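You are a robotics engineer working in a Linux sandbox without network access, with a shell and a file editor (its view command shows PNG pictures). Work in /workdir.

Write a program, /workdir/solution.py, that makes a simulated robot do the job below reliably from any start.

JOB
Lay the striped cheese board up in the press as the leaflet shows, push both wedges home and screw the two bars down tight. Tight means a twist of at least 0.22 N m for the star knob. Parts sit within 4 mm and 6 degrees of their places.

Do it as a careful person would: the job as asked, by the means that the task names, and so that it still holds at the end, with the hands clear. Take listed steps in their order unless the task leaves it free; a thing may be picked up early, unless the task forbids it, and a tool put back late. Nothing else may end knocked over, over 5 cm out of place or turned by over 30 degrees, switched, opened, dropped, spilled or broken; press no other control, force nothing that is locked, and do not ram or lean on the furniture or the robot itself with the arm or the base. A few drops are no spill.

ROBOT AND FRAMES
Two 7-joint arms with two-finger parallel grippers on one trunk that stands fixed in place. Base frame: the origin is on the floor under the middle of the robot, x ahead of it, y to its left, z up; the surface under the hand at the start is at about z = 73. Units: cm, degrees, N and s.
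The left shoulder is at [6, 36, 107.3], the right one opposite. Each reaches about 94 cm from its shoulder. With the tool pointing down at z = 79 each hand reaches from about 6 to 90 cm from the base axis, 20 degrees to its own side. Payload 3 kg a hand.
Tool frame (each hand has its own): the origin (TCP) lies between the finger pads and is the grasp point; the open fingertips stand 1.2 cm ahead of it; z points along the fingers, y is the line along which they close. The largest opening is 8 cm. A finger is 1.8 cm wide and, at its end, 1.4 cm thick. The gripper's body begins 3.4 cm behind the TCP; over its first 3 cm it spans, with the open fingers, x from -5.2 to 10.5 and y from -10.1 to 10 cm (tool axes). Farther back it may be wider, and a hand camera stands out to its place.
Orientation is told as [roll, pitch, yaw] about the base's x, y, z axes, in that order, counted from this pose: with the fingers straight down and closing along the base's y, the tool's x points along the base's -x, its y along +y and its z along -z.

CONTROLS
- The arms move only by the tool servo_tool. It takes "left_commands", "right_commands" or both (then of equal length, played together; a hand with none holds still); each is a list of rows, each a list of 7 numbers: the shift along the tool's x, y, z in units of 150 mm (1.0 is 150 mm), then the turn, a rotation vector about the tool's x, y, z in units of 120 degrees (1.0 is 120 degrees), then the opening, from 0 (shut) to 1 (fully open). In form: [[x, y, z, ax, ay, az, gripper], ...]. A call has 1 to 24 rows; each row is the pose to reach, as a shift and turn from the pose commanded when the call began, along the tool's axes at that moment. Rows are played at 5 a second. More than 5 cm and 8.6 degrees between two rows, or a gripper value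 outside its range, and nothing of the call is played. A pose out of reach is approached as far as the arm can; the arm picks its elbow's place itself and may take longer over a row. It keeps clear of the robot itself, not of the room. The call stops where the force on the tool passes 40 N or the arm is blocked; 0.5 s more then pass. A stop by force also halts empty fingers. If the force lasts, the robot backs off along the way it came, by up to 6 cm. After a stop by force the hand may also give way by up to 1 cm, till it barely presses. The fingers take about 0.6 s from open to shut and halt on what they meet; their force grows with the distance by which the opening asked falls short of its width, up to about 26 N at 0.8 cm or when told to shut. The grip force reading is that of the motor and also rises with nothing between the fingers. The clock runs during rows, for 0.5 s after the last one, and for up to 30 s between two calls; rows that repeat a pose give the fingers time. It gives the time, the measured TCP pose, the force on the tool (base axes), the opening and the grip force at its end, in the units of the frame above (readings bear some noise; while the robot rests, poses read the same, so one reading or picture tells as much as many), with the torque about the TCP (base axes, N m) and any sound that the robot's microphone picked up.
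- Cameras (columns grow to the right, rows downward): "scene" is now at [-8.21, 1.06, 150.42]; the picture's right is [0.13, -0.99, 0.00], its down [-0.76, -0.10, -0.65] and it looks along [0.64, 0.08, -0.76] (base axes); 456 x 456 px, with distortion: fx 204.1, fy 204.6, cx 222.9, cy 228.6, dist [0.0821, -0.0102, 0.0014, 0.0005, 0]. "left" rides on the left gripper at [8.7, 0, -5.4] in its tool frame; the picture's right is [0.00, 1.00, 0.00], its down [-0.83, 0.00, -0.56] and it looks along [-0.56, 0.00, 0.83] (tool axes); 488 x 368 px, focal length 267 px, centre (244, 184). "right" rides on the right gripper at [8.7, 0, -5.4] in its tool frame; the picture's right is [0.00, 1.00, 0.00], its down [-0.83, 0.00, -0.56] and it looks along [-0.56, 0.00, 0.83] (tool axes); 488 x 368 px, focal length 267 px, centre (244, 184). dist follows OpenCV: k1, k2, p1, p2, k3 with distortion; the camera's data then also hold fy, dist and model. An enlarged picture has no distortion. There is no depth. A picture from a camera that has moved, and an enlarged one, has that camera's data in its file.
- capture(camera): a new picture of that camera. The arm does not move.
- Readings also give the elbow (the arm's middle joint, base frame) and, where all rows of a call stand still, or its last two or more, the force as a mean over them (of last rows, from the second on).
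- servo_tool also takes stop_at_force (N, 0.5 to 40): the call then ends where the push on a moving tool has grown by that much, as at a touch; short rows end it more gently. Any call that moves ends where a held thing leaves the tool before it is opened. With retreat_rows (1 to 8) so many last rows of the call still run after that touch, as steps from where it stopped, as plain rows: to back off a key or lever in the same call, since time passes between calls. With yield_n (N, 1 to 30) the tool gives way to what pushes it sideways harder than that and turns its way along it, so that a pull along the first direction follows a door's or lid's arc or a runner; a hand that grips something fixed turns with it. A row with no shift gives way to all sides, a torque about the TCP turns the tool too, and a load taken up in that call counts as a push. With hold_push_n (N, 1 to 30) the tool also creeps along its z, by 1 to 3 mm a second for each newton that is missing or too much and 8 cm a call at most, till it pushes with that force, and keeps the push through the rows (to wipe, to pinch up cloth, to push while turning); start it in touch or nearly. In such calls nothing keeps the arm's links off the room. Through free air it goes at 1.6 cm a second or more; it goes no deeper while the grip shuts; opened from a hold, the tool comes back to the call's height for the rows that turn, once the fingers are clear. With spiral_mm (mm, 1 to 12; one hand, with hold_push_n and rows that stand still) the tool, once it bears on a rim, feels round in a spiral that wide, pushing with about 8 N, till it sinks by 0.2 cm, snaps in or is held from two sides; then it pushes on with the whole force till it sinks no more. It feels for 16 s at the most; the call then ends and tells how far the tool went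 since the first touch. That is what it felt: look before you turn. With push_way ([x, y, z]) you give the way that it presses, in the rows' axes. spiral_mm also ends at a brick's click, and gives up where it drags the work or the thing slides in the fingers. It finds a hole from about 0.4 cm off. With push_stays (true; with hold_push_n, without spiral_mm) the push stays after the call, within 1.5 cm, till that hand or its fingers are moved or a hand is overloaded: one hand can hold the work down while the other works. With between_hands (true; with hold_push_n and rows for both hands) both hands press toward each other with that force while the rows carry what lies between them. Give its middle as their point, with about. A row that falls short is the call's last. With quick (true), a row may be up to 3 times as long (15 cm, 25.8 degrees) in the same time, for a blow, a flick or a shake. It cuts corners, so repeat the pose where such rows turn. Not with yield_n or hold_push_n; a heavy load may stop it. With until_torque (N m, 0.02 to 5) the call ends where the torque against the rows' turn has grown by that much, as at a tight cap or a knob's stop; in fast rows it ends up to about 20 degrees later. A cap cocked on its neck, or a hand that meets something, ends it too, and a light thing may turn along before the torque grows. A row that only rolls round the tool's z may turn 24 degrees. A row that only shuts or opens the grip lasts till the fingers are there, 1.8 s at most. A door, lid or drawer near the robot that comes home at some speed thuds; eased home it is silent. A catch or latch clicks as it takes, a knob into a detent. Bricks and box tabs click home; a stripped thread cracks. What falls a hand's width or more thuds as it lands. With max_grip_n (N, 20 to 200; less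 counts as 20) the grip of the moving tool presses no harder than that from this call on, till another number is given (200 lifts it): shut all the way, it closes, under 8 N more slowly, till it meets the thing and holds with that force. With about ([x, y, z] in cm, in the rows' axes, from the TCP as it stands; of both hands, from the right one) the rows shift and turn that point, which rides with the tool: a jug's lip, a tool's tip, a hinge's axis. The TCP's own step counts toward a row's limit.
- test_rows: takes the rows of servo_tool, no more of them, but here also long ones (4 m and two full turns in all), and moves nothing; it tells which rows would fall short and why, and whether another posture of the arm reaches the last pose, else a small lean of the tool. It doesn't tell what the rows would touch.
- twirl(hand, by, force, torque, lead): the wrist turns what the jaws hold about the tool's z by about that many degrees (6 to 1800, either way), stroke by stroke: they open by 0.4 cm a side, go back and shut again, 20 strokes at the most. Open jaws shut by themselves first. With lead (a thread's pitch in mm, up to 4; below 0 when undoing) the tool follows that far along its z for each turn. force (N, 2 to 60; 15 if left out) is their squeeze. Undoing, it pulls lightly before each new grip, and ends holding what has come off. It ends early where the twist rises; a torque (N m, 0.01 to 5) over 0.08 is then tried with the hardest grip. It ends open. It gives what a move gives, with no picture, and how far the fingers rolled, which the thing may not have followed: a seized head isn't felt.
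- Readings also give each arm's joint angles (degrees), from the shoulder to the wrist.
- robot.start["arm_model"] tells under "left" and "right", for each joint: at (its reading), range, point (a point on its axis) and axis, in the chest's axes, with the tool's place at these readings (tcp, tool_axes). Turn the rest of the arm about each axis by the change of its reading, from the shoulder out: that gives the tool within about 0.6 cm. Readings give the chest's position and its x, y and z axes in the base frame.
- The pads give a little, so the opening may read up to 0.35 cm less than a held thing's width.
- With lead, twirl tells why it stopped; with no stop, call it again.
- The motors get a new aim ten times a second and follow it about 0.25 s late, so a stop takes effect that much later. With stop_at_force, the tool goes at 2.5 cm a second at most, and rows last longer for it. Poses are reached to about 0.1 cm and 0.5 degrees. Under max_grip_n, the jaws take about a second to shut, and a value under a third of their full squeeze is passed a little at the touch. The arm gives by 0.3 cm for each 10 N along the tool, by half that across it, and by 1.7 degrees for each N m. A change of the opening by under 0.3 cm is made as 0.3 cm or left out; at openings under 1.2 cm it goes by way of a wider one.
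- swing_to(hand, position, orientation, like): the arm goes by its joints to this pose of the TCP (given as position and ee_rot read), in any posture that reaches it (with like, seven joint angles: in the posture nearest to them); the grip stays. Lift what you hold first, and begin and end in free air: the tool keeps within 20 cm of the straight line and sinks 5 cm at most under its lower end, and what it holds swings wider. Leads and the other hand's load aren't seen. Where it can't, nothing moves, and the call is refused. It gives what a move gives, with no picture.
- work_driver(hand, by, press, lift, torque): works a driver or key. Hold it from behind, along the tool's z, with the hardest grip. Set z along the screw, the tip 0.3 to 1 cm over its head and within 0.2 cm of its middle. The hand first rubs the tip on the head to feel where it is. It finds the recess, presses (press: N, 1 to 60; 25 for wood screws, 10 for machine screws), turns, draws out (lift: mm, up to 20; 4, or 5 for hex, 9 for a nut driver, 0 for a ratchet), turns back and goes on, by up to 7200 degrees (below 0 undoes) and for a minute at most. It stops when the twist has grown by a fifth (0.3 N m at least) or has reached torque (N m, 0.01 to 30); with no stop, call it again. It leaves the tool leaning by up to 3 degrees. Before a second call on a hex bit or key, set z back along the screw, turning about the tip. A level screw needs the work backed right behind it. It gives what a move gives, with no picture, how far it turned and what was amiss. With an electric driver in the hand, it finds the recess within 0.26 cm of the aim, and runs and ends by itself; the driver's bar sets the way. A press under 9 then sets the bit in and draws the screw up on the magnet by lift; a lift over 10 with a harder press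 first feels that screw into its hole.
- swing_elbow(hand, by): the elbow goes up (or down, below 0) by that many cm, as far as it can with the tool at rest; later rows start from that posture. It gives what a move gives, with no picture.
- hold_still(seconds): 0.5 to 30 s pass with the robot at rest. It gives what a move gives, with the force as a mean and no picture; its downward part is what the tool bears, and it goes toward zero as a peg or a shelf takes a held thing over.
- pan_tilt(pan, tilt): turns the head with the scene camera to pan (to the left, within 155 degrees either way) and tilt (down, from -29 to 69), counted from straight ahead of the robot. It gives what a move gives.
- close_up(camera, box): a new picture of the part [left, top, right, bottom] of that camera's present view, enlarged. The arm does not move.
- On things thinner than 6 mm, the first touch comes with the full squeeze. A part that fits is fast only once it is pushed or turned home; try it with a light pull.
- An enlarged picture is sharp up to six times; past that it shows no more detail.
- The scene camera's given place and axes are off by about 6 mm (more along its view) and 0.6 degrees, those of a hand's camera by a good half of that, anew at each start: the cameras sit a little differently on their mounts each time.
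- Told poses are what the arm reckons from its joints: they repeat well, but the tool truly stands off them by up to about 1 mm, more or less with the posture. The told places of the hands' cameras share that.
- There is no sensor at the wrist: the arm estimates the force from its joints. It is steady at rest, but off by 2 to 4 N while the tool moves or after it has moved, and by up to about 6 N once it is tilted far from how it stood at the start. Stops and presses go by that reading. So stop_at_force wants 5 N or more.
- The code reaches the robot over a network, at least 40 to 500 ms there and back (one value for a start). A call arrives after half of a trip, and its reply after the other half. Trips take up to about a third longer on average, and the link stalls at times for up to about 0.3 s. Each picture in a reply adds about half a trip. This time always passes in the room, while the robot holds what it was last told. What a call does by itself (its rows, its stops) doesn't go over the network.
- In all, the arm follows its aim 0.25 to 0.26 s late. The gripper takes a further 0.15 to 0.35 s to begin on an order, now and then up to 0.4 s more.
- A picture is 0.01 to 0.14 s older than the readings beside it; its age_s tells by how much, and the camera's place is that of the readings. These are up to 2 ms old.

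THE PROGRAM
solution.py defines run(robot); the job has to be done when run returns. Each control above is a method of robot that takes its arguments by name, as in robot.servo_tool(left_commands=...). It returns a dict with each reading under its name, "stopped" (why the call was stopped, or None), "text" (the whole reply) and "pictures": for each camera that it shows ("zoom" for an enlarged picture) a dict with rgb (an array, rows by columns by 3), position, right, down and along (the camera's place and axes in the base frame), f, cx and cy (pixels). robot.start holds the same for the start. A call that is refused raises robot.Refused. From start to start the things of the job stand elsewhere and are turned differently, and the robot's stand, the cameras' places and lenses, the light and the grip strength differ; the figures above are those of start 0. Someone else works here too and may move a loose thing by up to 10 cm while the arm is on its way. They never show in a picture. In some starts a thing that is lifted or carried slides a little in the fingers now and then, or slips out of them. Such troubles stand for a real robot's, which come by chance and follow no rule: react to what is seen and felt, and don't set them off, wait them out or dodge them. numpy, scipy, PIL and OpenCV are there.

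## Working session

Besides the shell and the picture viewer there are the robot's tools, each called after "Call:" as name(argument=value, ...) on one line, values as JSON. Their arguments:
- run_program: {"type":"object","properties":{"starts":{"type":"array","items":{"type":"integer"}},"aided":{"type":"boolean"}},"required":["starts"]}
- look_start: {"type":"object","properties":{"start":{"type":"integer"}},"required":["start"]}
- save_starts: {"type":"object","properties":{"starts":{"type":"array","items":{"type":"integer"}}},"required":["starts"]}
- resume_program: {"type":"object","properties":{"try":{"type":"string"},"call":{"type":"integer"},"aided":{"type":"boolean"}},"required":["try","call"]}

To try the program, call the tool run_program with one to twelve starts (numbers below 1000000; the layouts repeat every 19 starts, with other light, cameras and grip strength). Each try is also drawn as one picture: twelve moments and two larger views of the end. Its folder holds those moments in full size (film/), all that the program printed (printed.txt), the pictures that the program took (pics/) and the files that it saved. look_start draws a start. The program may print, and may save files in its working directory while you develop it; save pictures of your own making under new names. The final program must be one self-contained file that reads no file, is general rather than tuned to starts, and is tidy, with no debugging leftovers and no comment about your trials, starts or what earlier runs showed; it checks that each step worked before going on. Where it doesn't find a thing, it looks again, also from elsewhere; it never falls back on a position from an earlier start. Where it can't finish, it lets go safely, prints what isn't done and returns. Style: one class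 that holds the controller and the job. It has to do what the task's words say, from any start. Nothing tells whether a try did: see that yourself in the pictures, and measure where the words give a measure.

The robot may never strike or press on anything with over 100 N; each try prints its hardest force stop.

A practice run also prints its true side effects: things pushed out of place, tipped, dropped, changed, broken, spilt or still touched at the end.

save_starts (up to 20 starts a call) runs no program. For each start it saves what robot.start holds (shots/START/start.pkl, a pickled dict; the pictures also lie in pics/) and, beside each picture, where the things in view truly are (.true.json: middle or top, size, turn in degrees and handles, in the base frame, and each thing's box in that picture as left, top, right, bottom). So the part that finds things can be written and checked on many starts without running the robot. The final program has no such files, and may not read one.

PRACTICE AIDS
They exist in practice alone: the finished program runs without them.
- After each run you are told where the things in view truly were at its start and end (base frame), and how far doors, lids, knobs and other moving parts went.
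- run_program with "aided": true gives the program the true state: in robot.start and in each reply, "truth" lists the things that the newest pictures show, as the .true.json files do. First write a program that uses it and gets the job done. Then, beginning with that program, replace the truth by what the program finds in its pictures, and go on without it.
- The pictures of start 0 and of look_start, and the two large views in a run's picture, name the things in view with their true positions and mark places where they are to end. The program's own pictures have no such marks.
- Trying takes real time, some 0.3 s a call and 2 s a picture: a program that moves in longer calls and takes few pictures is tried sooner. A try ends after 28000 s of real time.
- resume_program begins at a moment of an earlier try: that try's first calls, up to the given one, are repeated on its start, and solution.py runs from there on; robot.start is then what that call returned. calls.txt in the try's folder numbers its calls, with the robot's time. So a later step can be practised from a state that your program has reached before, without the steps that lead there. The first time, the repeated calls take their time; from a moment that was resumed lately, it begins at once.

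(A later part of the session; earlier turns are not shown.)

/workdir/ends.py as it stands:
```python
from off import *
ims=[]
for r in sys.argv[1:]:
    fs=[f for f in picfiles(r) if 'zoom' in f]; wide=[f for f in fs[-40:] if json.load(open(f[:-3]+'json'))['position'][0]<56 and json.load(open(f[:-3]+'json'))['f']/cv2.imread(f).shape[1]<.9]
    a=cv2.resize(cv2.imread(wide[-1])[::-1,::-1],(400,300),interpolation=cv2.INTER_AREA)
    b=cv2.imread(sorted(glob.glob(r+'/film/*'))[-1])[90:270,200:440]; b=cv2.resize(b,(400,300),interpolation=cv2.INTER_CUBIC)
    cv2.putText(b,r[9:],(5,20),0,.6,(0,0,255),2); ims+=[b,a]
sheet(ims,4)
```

View /workdir/m.png

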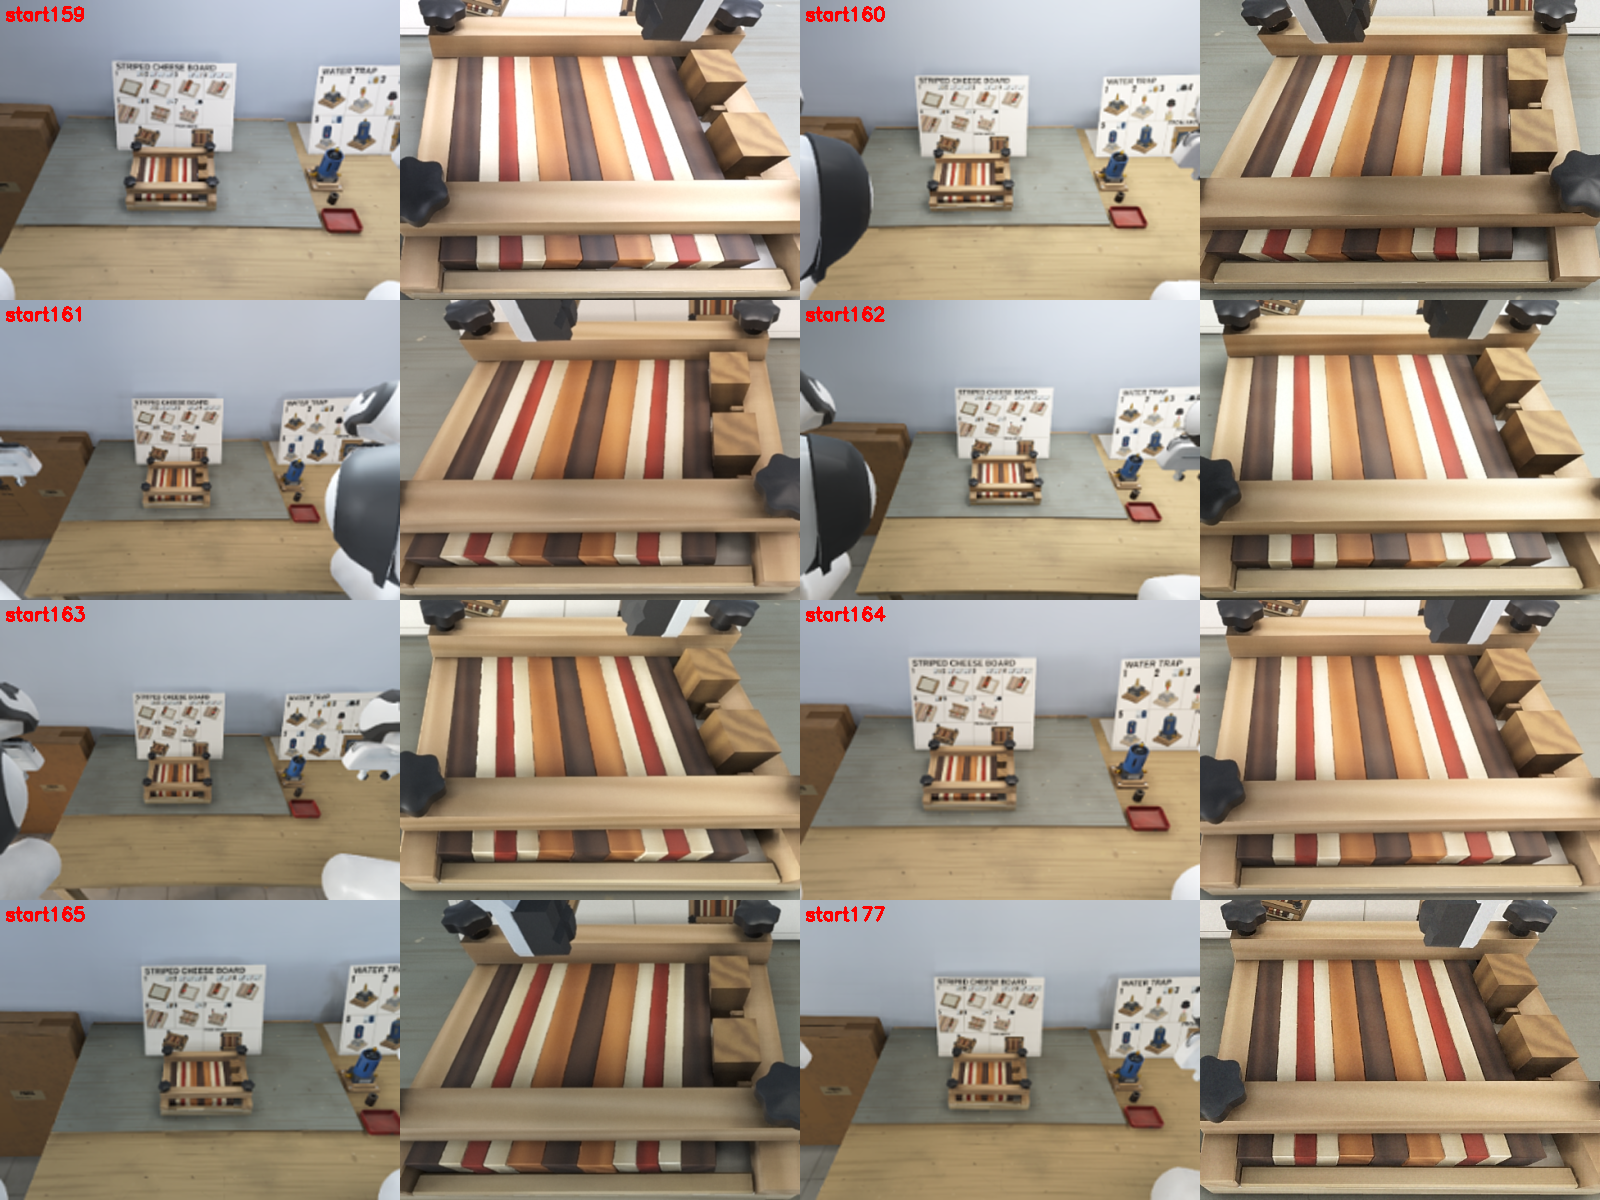

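Call:
run_program(starts=[166,167,168,169,170,171,172,173])

```text
start 166: the program ran to its end; ended at 2234 s after 1054 calls; force stops 0; side effects: none; picture: runs/042_start166/film.png
truly, at the start (base frame, cm): brown hardwood strip middle [68.5, 23.8, 75.3], turned -91.0 degrees; cream hardwood strip middle [68.8, -20.6, 75.3], turned -89.0 degrees; red hardwood strip middle [44.0, 38.7, 73.7], turned 158.0 degrees; cream hardwood strip middle [68.5, 28.4, 75.3], turned -91.0 degrees; orange hardwood strip middle [68.8, -11.4, 75.3], turned -89.0 degrees; brown hardwood strip middle [69.1, -25.2, 75.3], turned -90.0 degrees; orange hardwood strip middle [68.5, 42.2, 75.3], turned -91.0 degrees; cream hardwood strip middle [68.8, -16.0, 75.3], turned -89.0 degrees; red hardwood strip middle [70.9, -33.4, 75.3], turned 69.0 degrees; cream hardwood strip middle [68.5, 46.8, 75.3], turned -91.0 degrees; brown hardwood strip middle [68.8, 37.6, 75.3], turned -89.0 degrees; oak wedge middle [92.5, -21.8, 76.5], turned 93.0 degrees; oak wedge middle [86.3, -30.3, 76.5], turned -136.0 degrees; clamping bar middle [53.0, 36.2, 75.4], turned -90.0 degrees; clamping bar middle [53.0, -23.8, 75.4], turned -90.0 degrees; star knob middle [91.1, 47.5, 75.3], turned -8.0 degrees
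truly, at the end (base frame, cm): brown hardwood strip middle [66.1, -1.0, 78.0], turned -90.0 degrees; cream hardwood strip middle [66.2, 0.8, 78.0], turned -90.0 degrees; red hardwood strip middle [66.0, 2.2, 78.0], turned -90.0 degrees; cream hardwood strip middle [66.0, 14.4, 78.0], turned -90.0 degrees; orange hardwood strip middle [66.1, 5.4, 78.0], turned -90.0 degrees; brown hardwood strip middle [66.0, 7.6, 78.0], turned -90.0 degrees; orange hardwood strip middle [66.0, 9.8, 78.0], turned -90.0 degrees; cream hardwood strip middle [66.0, 3.6, 78.0], turned 90.0 degrees; red hardwood strip middle [66.0, 13.0, 78.0], turned 90.0 degrees; cream hardwood strip middle [66.0, 11.6, 78.0], turned -90.0 degrees; brown hardwood strip middle [66.1, 16.2, 78.0], turned -90.0 degrees; oak wedge middle [62.8, -3.6, 79.2], turned -90.0 degrees; oak wedge middle [69.4, -3.6, 79.2], turned -91.0 degrees; clamping bar middle [57.8, 6.1, 80.3], turned -90.0 degrees; clamping bar middle [74.2, 6.2, 80.3], turned -90.0 degrees; star knob middle [57.9, -6.1, 82.6], turned 60.0 degrees
Trying again: the cream is not where it was

start 167: the program ran to its end; ended at 2471 s after 1005 calls; force stops 0; side effects: none; picture: runs/042_start167/film.png
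truly, at the start (base frame, cm): brown hardwood strip middle [68.5, 18.8, 75.3], turned -91.0 degrees; cream hardwood strip middle [68.8, -25.6, 75.3], turned -89.0 degrees; red hardwood strip middle [69.1, 28.0, 75.3], turned -90.0 degrees; cream hardwood strip middle [44.5, 28.4, 74.7], turned -159.0 degrees; orange hardwood strip middle [68.8, -16.4, 75.3], turned -89.0 degrees; brown hardwood strip middle [69.1, -30.2, 75.3], turned -90.0 degrees; orange hardwood strip middle [68.5, 37.2, 75.3], turned -91.0 degrees; cream hardwood strip middle [68.8, -21.0, 75.3], turned -89.0 degrees; red hardwood strip middle [69.1, -34.8, 75.3], turned -90.0 degrees; cream hardwood strip middle [68.5, 41.8, 75.3], turned -91.0 degrees; brown hardwood strip middle [68.8, 32.6, 75.3], turned -89.0 degrees; oak wedge middle [89.7, -30.6, 76.5], turned -99.0 degrees; oak wedge middle [84.4, -41.8, 76.5], turned -140.0 degrees; clamping bar middle [44.0, 0.6, 74.3], turned 95.0 degrees; clamping bar middle [53.0, -28.8, 75.4], turned -90.0 degrees; star knob middle [94.0, 32.9, 75.3], turned -147.0 degrees
truly, at the end (base frame, cm): brown hardwood strip middle [66.0, -5.9, 78.0], turned -91.0 degrees; cream hardwood strip middle [66.1, 6.7, 78.0], turned -91.0 degrees; red hardwood strip middle [66.1, 8.1, 78.0], turned -91.0 degrees; cream hardwood strip middle [66.1, -4.1, 78.0], turned -91.0 degrees; orange hardwood strip middle [66.1, 0.5, 78.0], turned -91.0 degrees; brown hardwood strip middle [66.1, 11.3, 78.0], turned -91.0 degrees; orange hardwood strip middle [66.1, 4.9, 78.0], turned -91.0 degrees; cream hardwood strip middle [66.1, 9.5, 78.0], turned -91.0 degrees; red hardwood strip middle [66.2, -2.7, 78.0], turned -91.0 degrees; cream hardwood strip middle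 [66.0, -1.3, 78.0], turned -91.0 degrees; brown hardwood strip middle [66.1, 2.7, 78.0], turned -91.0 degrees; oak wedge middle [69.4, -8.6, 79.2], turned -90.0 degrees; oak wedge middle [62.8, -8.6, 79.2], turned -90.0 degrees; clamping bar middle [57.9, 1.1, 80.3], turned 89.0 degrees; clamping bar middle [74.3, 1.1, 80.3], turned -91.0 degrees; star knob middle [57.8, -11.0, 82.6], turned -65.0 degrees

start 168: the program ran to its end; ended at 2195 s after 976 calls; force stops 0; side effects: none; picture: runs/042_start168/film.png
truly, at the start (base frame, cm): brown hardwood strip middle [68.5, 23.8, 75.3], turned -91.0 degrees; cream hardwood strip middle [68.8, -20.6, 75.3], turned -89.0 degrees; red hardwood strip middle [69.1, 33.0, 75.3], turned -90.0 degrees; cream hardwood strip middle [68.5, 28.4, 75.3], turned -91.0 degrees; orange hardwood strip middle [68.8, -11.4, 75.3], turned -89.0 degrees; brown hardwood strip middle [69.1, -25.2, 75.3], turned -90.0 degrees; orange hardwood strip middle [68.5, 42.2, 75.3], turned -91.0 degrees; cream hardwood strip middle [68.8, -16.0, 75.3], turned -89.0 degrees; red hardwood strip middle [69.1, -29.8, 75.3], turned -90.0 degrees; cream hardwood strip middle [68.5, 46.8, 75.3], turned -91.0 degrees; brown hardwood strip middle [68.8, 37.6, 75.3], turned -89.0 degrees; oak wedge middle [84.5, -24.8, 76.5], turned 91.0 degrees; oak wedge middle [79.5, -34.0, 76.5], turned 98.0 degrees; clamping bar middle [49.3, 27.7, 75.4], turned -84.0 degrees; clamping bar middle [47.0, -9.3, 75.1], turned -106.0 degrees; star knob middle [84.3, 46.2, 75.3], turned -90.0 degrees
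truly, at the end (base frame, cm): brown hardwood strip middle [65.8, -0.9, 78.0], turned -90.0 degrees; cream hardwood strip middle [65.8, 3.7, 78.0], turned -90.0 degrees; red hardwood strip middle [65.9, 13.1, 78.0], turned -90.0 degrees; cream hardwood strip middle [65.9, 14.5, 78.0], turned 90.0 degrees; orange hardwood strip middle [65.8, 5.5, 78.0], turned -90.0 degrees; brown hardwood strip middle [65.8, 7.7, 78.0], turned -90.0 degrees; orange hardwood strip middle [65.8, 9.9, 78.0], turned -90.0 degrees; cream hardwood strip middle [65.9, 11.7, 78.0], turned -90.0 degrees; red hardwood strip middle [65.8, 2.3, 78.0], turned -90.0 degrees; cream hardwood strip middle [65.9, 0.9, 78.0], turned -90.0 degrees; brown hardwood strip middle [65.8, 16.3, 78.0], turned -90.0 degrees; oak wedge middle [62.6, -3.6, 79.2], turned -90.0 degrees; oak wedge middle [69.2, -3.6, 79.2], turned -90.0 degrees; clamping bar middle [74.0, 6.3, 80.3], turned -90.0 degrees; clamping bar middle [57.6, 6.1, 80.3], turned -90.0 degrees; star knob middle [74.1, 18.4, 82.6], turned -143.0 degrees
Trying again: the cream is not where it was
Trying again: the bar slipped out

start 169: the program ran to its end; ended at 2084 s after 974 calls; force stops 0; side effects: none; picture: runs/042_start169/film.png
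truly, at the start (base frame, cm): brown hardwood strip middle [68.5, 28.8, 75.3], turned -91.0 degrees; cream hardwood strip middle [68.8, -15.6, 75.3], turned -89.0 degrees; red hardwood strip middle [69.1, 38.0, 75.3], turned -90.0 degrees; cream hardwood strip middle [68.5, 33.4, 75.3], turned -91.0 degrees; orange hardwood strip middle [45.0, -5.4, 74.1], turned -9.0 degrees; brown hardwood strip middle [69.1, -20.2, 75.3], turned -90.0 degrees; orange hardwood strip middle [68.5, 47.2, 75.3], turned -91.0 degrees; cream hardwood strip middle [68.8, -11.0, 75.3], turned -89.0 degrees; red hardwood strip middle [69.1, -24.8, 75.3], turned -90.0 degrees; cream hardwood strip middle [68.5, 51.8, 75.3], turned -91.0 degrees; brown hardwood strip middle [68.8, 42.6, 75.3], turned -89.0 degrees; oak wedge middle [89.7, -25.0, 76.5], turned 39.0 degrees; oak wedge middle [80.0, -29.2, 76.5], turned -11.0 degrees; clamping bar middle [49.1, 40.9, 75.4], turned -114.0 degrees; clamping bar middle [53.0, -18.8, 75.4], turned -90.0 degrees; star knob middle [84.8, 49.3, 75.3], turned -106.0 degrees
truly, at the end (base frame, cm): brown hardwood strip middle [66.1, 4.1, 78.0], turned -90.0 degrees; cream hardwood strip middle [66.1, 8.7, 78.0], turned -90.0 degrees; red hardwood strip middle [66.1, 18.1, 78.0], turned -90.0 degrees; cream hardwood strip middle [66.1, 19.5, 78.0], turned 90.0 degrees; orange hardwood strip middle [66.1, 10.5, 78.0], turned -90.0 degrees; brown hardwood strip middle [66.1, 12.7, 78.0], turned -90.0 degrees; orange hardwood strip middle [66.1, 14.9, 78.0], turned -90.0 degrees; cream hardwood strip middle [66.2, 16.7, 78.0], turned -90.0 degrees; red hardwood strip middle [66.1, 7.3, 78.0], turned -90.0 degrees; cream hardwood strip middle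 [66.2, 5.9, 78.0], turned -90.0 degrees; brown hardwood strip middle [66.1, 21.3, 78.0], turned -90.0 degrees; oak wedge middle [62.9, 1.4, 79.2], turned -90.0 degrees; oak wedge middle [69.5, 1.4, 79.2], turned -90.0 degrees; clamping bar middle [57.9, 11.2, 80.3], turned 90.0 degrees; clamping bar middle [74.3, 11.2, 80.3], turned -90.0 degrees; star knob middle [74.4, 23.4, 82.6], turned 94.0 degrees
Trying again: the cream is not where it was

start 170: the program ran to its end; ended at 2185 s after 1006 calls; force stops 0; side effects: none; picture: runs/042_start170/film.png
truly, at the start (base frame, cm): brown hardwood strip middle [68.5, 18.8, 75.3], turned -91.0 degrees; cream hardwood strip middle [68.8, -25.6, 75.3], turned -89.0 degrees; red hardwood strip middle [69.1, 28.0, 75.3], turned -90.0 degrees; cream hardwood strip middle [68.5, 23.4, 75.3], turned -91.0 degrees; orange hardwood strip middle [43.3, 3.1, 74.8], turned 36.0 degrees; brown hardwood strip middle [69.1, -30.2, 75.3], turned -90.0 degrees; orange hardwood strip middle [68.5, 37.2, 75.3], turned -91.0 degrees; cream hardwood strip middle [68.8, -21.0, 75.3], turned -89.0 degrees; red hardwood strip middle [69.1, -34.8, 75.3], turned -90.0 degrees; cream hardwood strip middle [77.9, 44.3, 75.3], turned -87.0 degrees; brown hardwood strip middle [68.8, 32.6, 75.3], turned -89.0 degrees; oak wedge middle [93.9, -25.6, 76.5], turned -162.0 degrees; oak wedge middle [80.4, -41.8, 76.5], turned 58.0 degrees; clamping bar middle [45.0, 28.8, 75.1], turned -55.0 degrees; clamping bar middle [46.2, -22.6, 75.0], turned 76.0 degrees; star knob middle [93.1, 37.8, 75.3], turned 99.0 degrees
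truly, at the end (base frame, cm): brown hardwood strip middle [66.3, -5.9, 78.0], turned -90.0 degrees; cream hardwood strip middle [66.3, -1.3, 78.0], turned -90.0 degrees; red hardwood strip middle [66.2, 8.1, 78.0], turned -90.0 degrees; cream hardwood strip middle [66.2, 9.5, 78.0], turned -90.0 degrees; orange hardwood strip middle [66.2, 4.9, 78.0], turned -90.0 degrees; brown hardwood strip middle [66.2, 11.3, 78.0], turned -90.0 degrees; orange hardwood strip middle [66.3, 0.5, 78.0], turned -90.0 degrees; cream hardwood strip middle [66.2, 6.7, 78.0], turned -90.0 degrees; red hardwood strip middle [66.2, -2.7, 78.0], turned -90.0 degrees; cream hardwood strip middle [66.3, -4.1, 78.0], turned -90.0 degrees; brown hardwood strip middle [66.2, 2.7, 78.0], turned -90.0 degrees; oak wedge middle [63.0, -8.5, 79.2], turned -90.0 degrees; oak wedge middle [69.6, -8.5, 79.2], turned -90.0 degrees; clamping bar middle [74.4, 1.2, 80.3], turned -90.0 degrees; clamping bar middle [57.9, 1.2, 80.3], turned 90.0 degrees; star knob middle [74.5, -10.9, 82.6], turned -121.0 degrees

start 171: the program ran to its end; ended at 2386 s after 1061 calls; force stops 0; side effects: none; picture: runs/042_start171/film.png
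truly, at the start (base frame, cm): brown hardwood strip middle [68.5, 23.8, 75.3], turned -91.0 degrees; cream hardwood strip middle [68.8, -20.6, 75.3], turned -89.0 degrees; red hardwood strip middle [69.1, 33.0, 75.3], turned -90.0 degrees; cream hardwood strip middle [45.5, 40.1, 74.7], turned -164.0 degrees; orange hardwood strip middle [68.8, -11.4, 75.3], turned -89.0 degrees; brown hardwood strip middle [69.1, -25.2, 75.3], turned -90.0 degrees; orange hardwood strip middle [68.5, 42.2, 75.3], turned -91.0 degrees; cream hardwood strip middle [43.4, -17.0, 74.1], turned -179.0 degrees; red hardwood strip middle [69.1, -29.8, 75.3], turned -90.0 degrees; cream hardwood strip middle [68.5, 46.8, 75.3], turned -91.0 degrees; brown hardwood strip middle [68.8, 37.6, 75.3], turned -89.0 degrees; oak wedge middle [87.6, -32.1, 76.5], turned -4.0 degrees; oak wedge middle [84.3, -39.8, 76.2], turned 40.0 degrees; clamping bar middle [53.0, 36.2, 75.4], turned -90.0 degrees; clamping bar middle [49.2, -23.3, 75.4], turned -93.0 degrees; star knob middle [87.6, 50.2, 75.3], turned -138.0 degrees
truly, at the end (base frame, cm): brown hardwood strip middle [66.1, 7.6, 78.0], turned -90.0 degrees; cream hardwood strip middle [66.2, 0.8, 78.0], turned 90.0 degrees; red hardwood strip middle [66.1, 13.0, 78.0], turned -90.0 degrees; cream hardwood strip middle [66.1, 11.6, 78.0], turned -90.0 degrees; orange hardwood strip middle [66.1, 5.4, 78.0], turned -90.0 degrees; brown hardwood strip middle [66.1, -1.0, 78.0], turned -90.0 degrees; orange hardwood strip middle [66.1, 9.8, 78.0], turned -90.0 degrees; cream hardwood strip middle [66.1, 3.6, 78.0], turned 90.0 degrees; red hardwood strip middle [66.2, 2.2, 78.0], turned -90.0 degrees; cream hardwood strip middle [66.1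, 14.4, 78.0], turned -90.0 degrees; brown hardwood strip middle [66.0, 16.2, 78.0], turned -90.0 degrees; oak wedge middle [69.5, -3.6, 79.2], turned -90.0 degrees; oak wedge middle [62.9, -3.6, 79.2], turned -90.0 degrees; clamping bar middle [74.3, 6.1, 80.3], turned -90.0 degrees; clamping bar middle [57.9, 6.2, 80.3], turned -90.0 degrees; star knob middle [57.9, 18.3, 82.6], turned -166.0 degrees
Trying again: stopped in row 4 (right hand): the held thing left the tool; the commanded pose is now the measured one
Trying again: the wedge is not where it was

start 172: the program ran to its end; ended at 1155 s after 854 calls; force stops 0; side effects: none; picture: runs/042_start172/film.png
truly, at the start (base frame, cm): brown hardwood strip middle [68.5, 23.8, 75.3], turned -91.0 degrees; cream hardwood strip middle [68.8, -20.6, 75.3], turned -89.0 degrees; red hardwood strip middle [69.1, 33.0, 75.3], turned -90.0 degrees; cream hardwood strip middle [68.5, 28.4, 75.3], turned -91.0 degrees; orange hardwood strip middle [68.8, -11.4, 75.3], turned -89.0 degrees; brown hardwood strip middle [69.1, -25.2, 75.3], turned -90.0 degrees; orange hardwood strip middle [68.5, 42.2, 75.3], turned -91.0 degrees; cream hardwood strip middle [68.8, -16.0, 75.3], turned -89.0 degrees; red hardwood strip middle [69.1, -29.8, 75.3], turned -90.0 degrees; cream hardwood strip middle [44.8, 39.2, 74.9], turned 140.0 degrees; brown hardwood strip middle [68.8, 37.6, 75.3], turned -89.0 degrees; oak wedge middle [94.4, -26.0, 76.5], turned 87.0 degrees; oak wedge middle [84.7, -30.9, 76.5], turned -138.0 degrees; clamping bar middle [46.4, 13.9, 75.1], turned 72.0 degrees; clamping bar middle [53.1, -34.9, 75.4], turned 173.0 degrees; star knob middle [92.5, 43.4, 75.3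], turned 87.0 degrees
truly, at the end (base frame, cm): brown hardwood strip middle [66.4, -1.2, 78.0], turned -89.0 degrees; cream hardwood strip middle [66.2, 3.7, 78.0], turned -90.0 degrees; red hardwood strip middle [66.4, 13.1, 78.0], turned -90.0 degrees; cream hardwood strip middle [66.3, 14.5, 78.0], turned -90.0 degrees; orange hardwood strip middle [66.3, 5.5, 78.0], turned -90.0 degrees; brown hardwood strip middle [66.3, 7.7, 78.0], turned -90.0 degrees; orange hardwood strip middle [66.3, 9.9, 78.0], turned -90.0 degrees; cream hardwood strip middle [66.3, 11.7, 78.0], turned -90.0 degrees; red hardwood strip middle [66.3, 2.3, 78.0], turned -90.0 degrees; cream hardwood strip middle [66.3, 0.9, 78.0], turned -90.0 degrees; brown hardwood strip middle [66.3, 16.3, 78.0], turned -90.0 degrees; oak wedge middle [94.4, -26.0, 76.5], turned 87.0 degrees; oak wedge middle [69.6, -4.4, 80.8], turned -88.0 degrees; clamping bar middle [46.4, 13.9, 75.1], turned 72.0 degrees; clamping bar middle [53.1, -34.9, 75.4], turned 173.0 degrees; star knob middle [92.5, 43.4, 75.3], turned 87.0 degrees
Stopped: a wedge will not go to its place. Not done: wedge, wedge, bar, bar, knob, knob, knob, knob, tightening.

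start 173: the program ran to its end; ended at 2198 s after 977 calls; force stops 0; side effects: none; picture: runs/042_start173/film.png
truly, at the start (base frame, cm): brown hardwood strip middle [68.5, 13.8, 75.3], turned -91.0 degrees; cream hardwood strip middle [68.8, -30.6, 75.3], turned -89.0 degrees; red hardwood strip middle [44.8, 23.0, 74.8], turned -154.0 degrees; cream hardwood strip middle [68.5, 18.4, 75.3], turned -91.0 degrees; orange hardwood strip middle [46.2, -5.7, 74.9], turned -20.0 degrees; brown hardwood strip middle [69.1, -35.2, 75.3], turned -90.0 degrees; orange hardwood strip middle [68.5, 32.2, 75.3], turned -91.0 degrees; cream hardwood strip middle [68.8, -26.0, 75.3], turned -89.0 degrees; red hardwood strip middle [69.1, -39.8, 75.3], turned -90.0 degrees; cream hardwood strip middle [68.5, 36.8, 75.3], turned -91.0 degrees; brown hardwood strip middle [67.5, 24.7, 75.3], turned 77.0 degrees; oak wedge middle [78.7, -53.0, 74.2], turned -96.0 degrees; oak wedge middle [87.1, -42.7, 76.5], turned 108.0 degrees; clamping bar middle [53.0, 26.2, 75.4], turned -90.0 degrees; clamping bar middle [53.0, -33.8, 75.4], turned -90.0 degrees; star knob middle [83.0, 39.2, 75.3], turned 72.0 degrees
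truly, at the end (base frame, cm): brown hardwood strip middle [66.1, -10.9, 78.0], turned -90.0 degrees; cream hardwood strip middle [66.1, -6.3, 78.0], turned -90.0 degrees; red hardwood strip middle [66.0, -7.7, 78.0], turned 90.0 degrees; cream hardwood strip middle [66.1, 4.5, 78.0], turned -90.0 degrees; orange hardwood strip middle [66.1, -4.5, 78.0], turned -90.0 degrees; brown hardwood strip middle [66.0, -2.3, 78.0], turned -90.0 degrees; orange hardwood strip middle [66.0, -0.1, 78.0], turned -90.0 degrees; cream hardwood strip middle [66.1, 1.7, 78.0], turned -90.0 degrees; red hardwood strip middle [66.0, 3.1, 78.0], turned -90.0 degrees; cream hardwood strip middle [66.2, -9.1, 78.0], turned -90.0 degrees; brown hardwood strip middle [66.1, 6.3, 78.0], turned 90.0 degrees; oak wedge middle [62.8, -13.5, 79.2], turned -90.0 degrees; oak wedge middle [69.4, -13.5, 79.2], turned -90.0 degrees; clamping bar middle [74.2, -3.8, 80.3], turned -90.0 degrees; clamping bar middle [57.8, -3.7, 80.3], turned -90.0 degrees; star knob middle [57.9, 8.5, 82.6], turned 31.0 degrees
```

```bash
cd /workdir && python3 ends.py runs/042_* && ls runs/042_start172 && cat runs/042_start172/printed.txt && tail -70 runs/042_start172/calls.txt | cut -c1-260 && ls runs/042_start172/pics | tail -24 && ls src
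```

```text
calls.txt
film
film.png
pics
printed.txt
solution.py
Stopped: a wedge will not go to its place. Not done: wedge, wedge, bar, bar, knob, knob, knob, knob, tightening.
785 1068.1 s servo_tool
786 1069.8 s servo_tool
787 1071.4 s servo_tool
788 1073.3 s servo_tool
789 1073.4 s capture
790 1076.0 s servo_tool
791 1076.1 s capture
792 1077.0 s servo_tool
793 1077.7 s servo_tool
794 1078.4 s servo_tool
795 1080.8 s servo_tool
796 1081.8 s servo_tool
797 1083.1 s servo_tool
798 1083.2 s capture
799 1084.1 s servo_tool
800 1084.8 s servo_tool
801 1085.6 s servo_tool
802 1087.8 s servo_tool
803 1089.0 s servo_tool
804 1090.3 s servo_tool
805 1090.4 s capture
806 1091.2 s servo_tool
807 1092.0 s servo_tool
808 1092.7 s servo_tool
809 1095.1 s servo_tool
810 1096.2 s servo_tool
811 1097.6 s servo_tool
812 1097.6 s capture
813 1098.5 s servo_tool
814 1099.3 s servo_tool
815 1100.0 s servo_tool
816 1102.3 s servo_tool
817 1103.5 s servo_tool
818 1106.1 s servo_tool
819 1106.1 s capture
820 1108.6 s servo_tool
821 1110.4 s servo_tool
822 1111.7 s servo_tool
823 1113.3 s servo_tool
824 1116.5 s servo_tool
825 1116.5 s close_up
826 1118.5 s servo_tool
827 1118.5 s close_up
828 1122.2 s servo_tool
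829 1122.2 s capture
830 1123.2 s servo_tool
831 1124.0 s servo_tool
832 1124.7 s servo_tool
833 1126.5 s servo_tool
834 1128.2 s servo_tool
835 1130.2 s servo_tool
836 1130.2 s capture
837 1133.0 s servo_tool
838 1133.0 s capture
839 1133.9 s servo_tool
840 1134.7 s servo_tool
841 1135.4 s servo_tool
842 1137.6 s servo_tool
843 1138.8 s servo_tool
844 1140.1 s servo_tool
845 1140.2 s capture
846 1141.0 s servo_tool
847 1141.8 s servo_tool
848 1142.5 s servo_tool
849 1144.9 s servo_tool
850 1146.0 s servo_tool
851 1147.8 s servo_tool
852 1149.3 s servo_tool
853 1150.9 s servo_tool
854 1155.1 s servo_tool
844_right.json
844_right.png
846_right.json
846_right.png
853_right.json
853_right.png
860_right.json
860_right.png
867_right.json
867_right.png
874_right.json
874_right.png
880_zoom.json
880_zoom.png
882_zoom.json
882_zoom.png
885_right.json
885_right.png
892_right.json
892_right.png
894_right.json
894_right.png
901_right.json
901_right.png
00_head.py
05_const.py
10_geom.py
20_shapes.py
30_motion.py
40_see.py
45_press.py
48_relief.py
50_survey.py
55_stock.py
60_room.py
65_pick.py
67_regrip.py
70_job.py
89_dev.py
90_run.py
```

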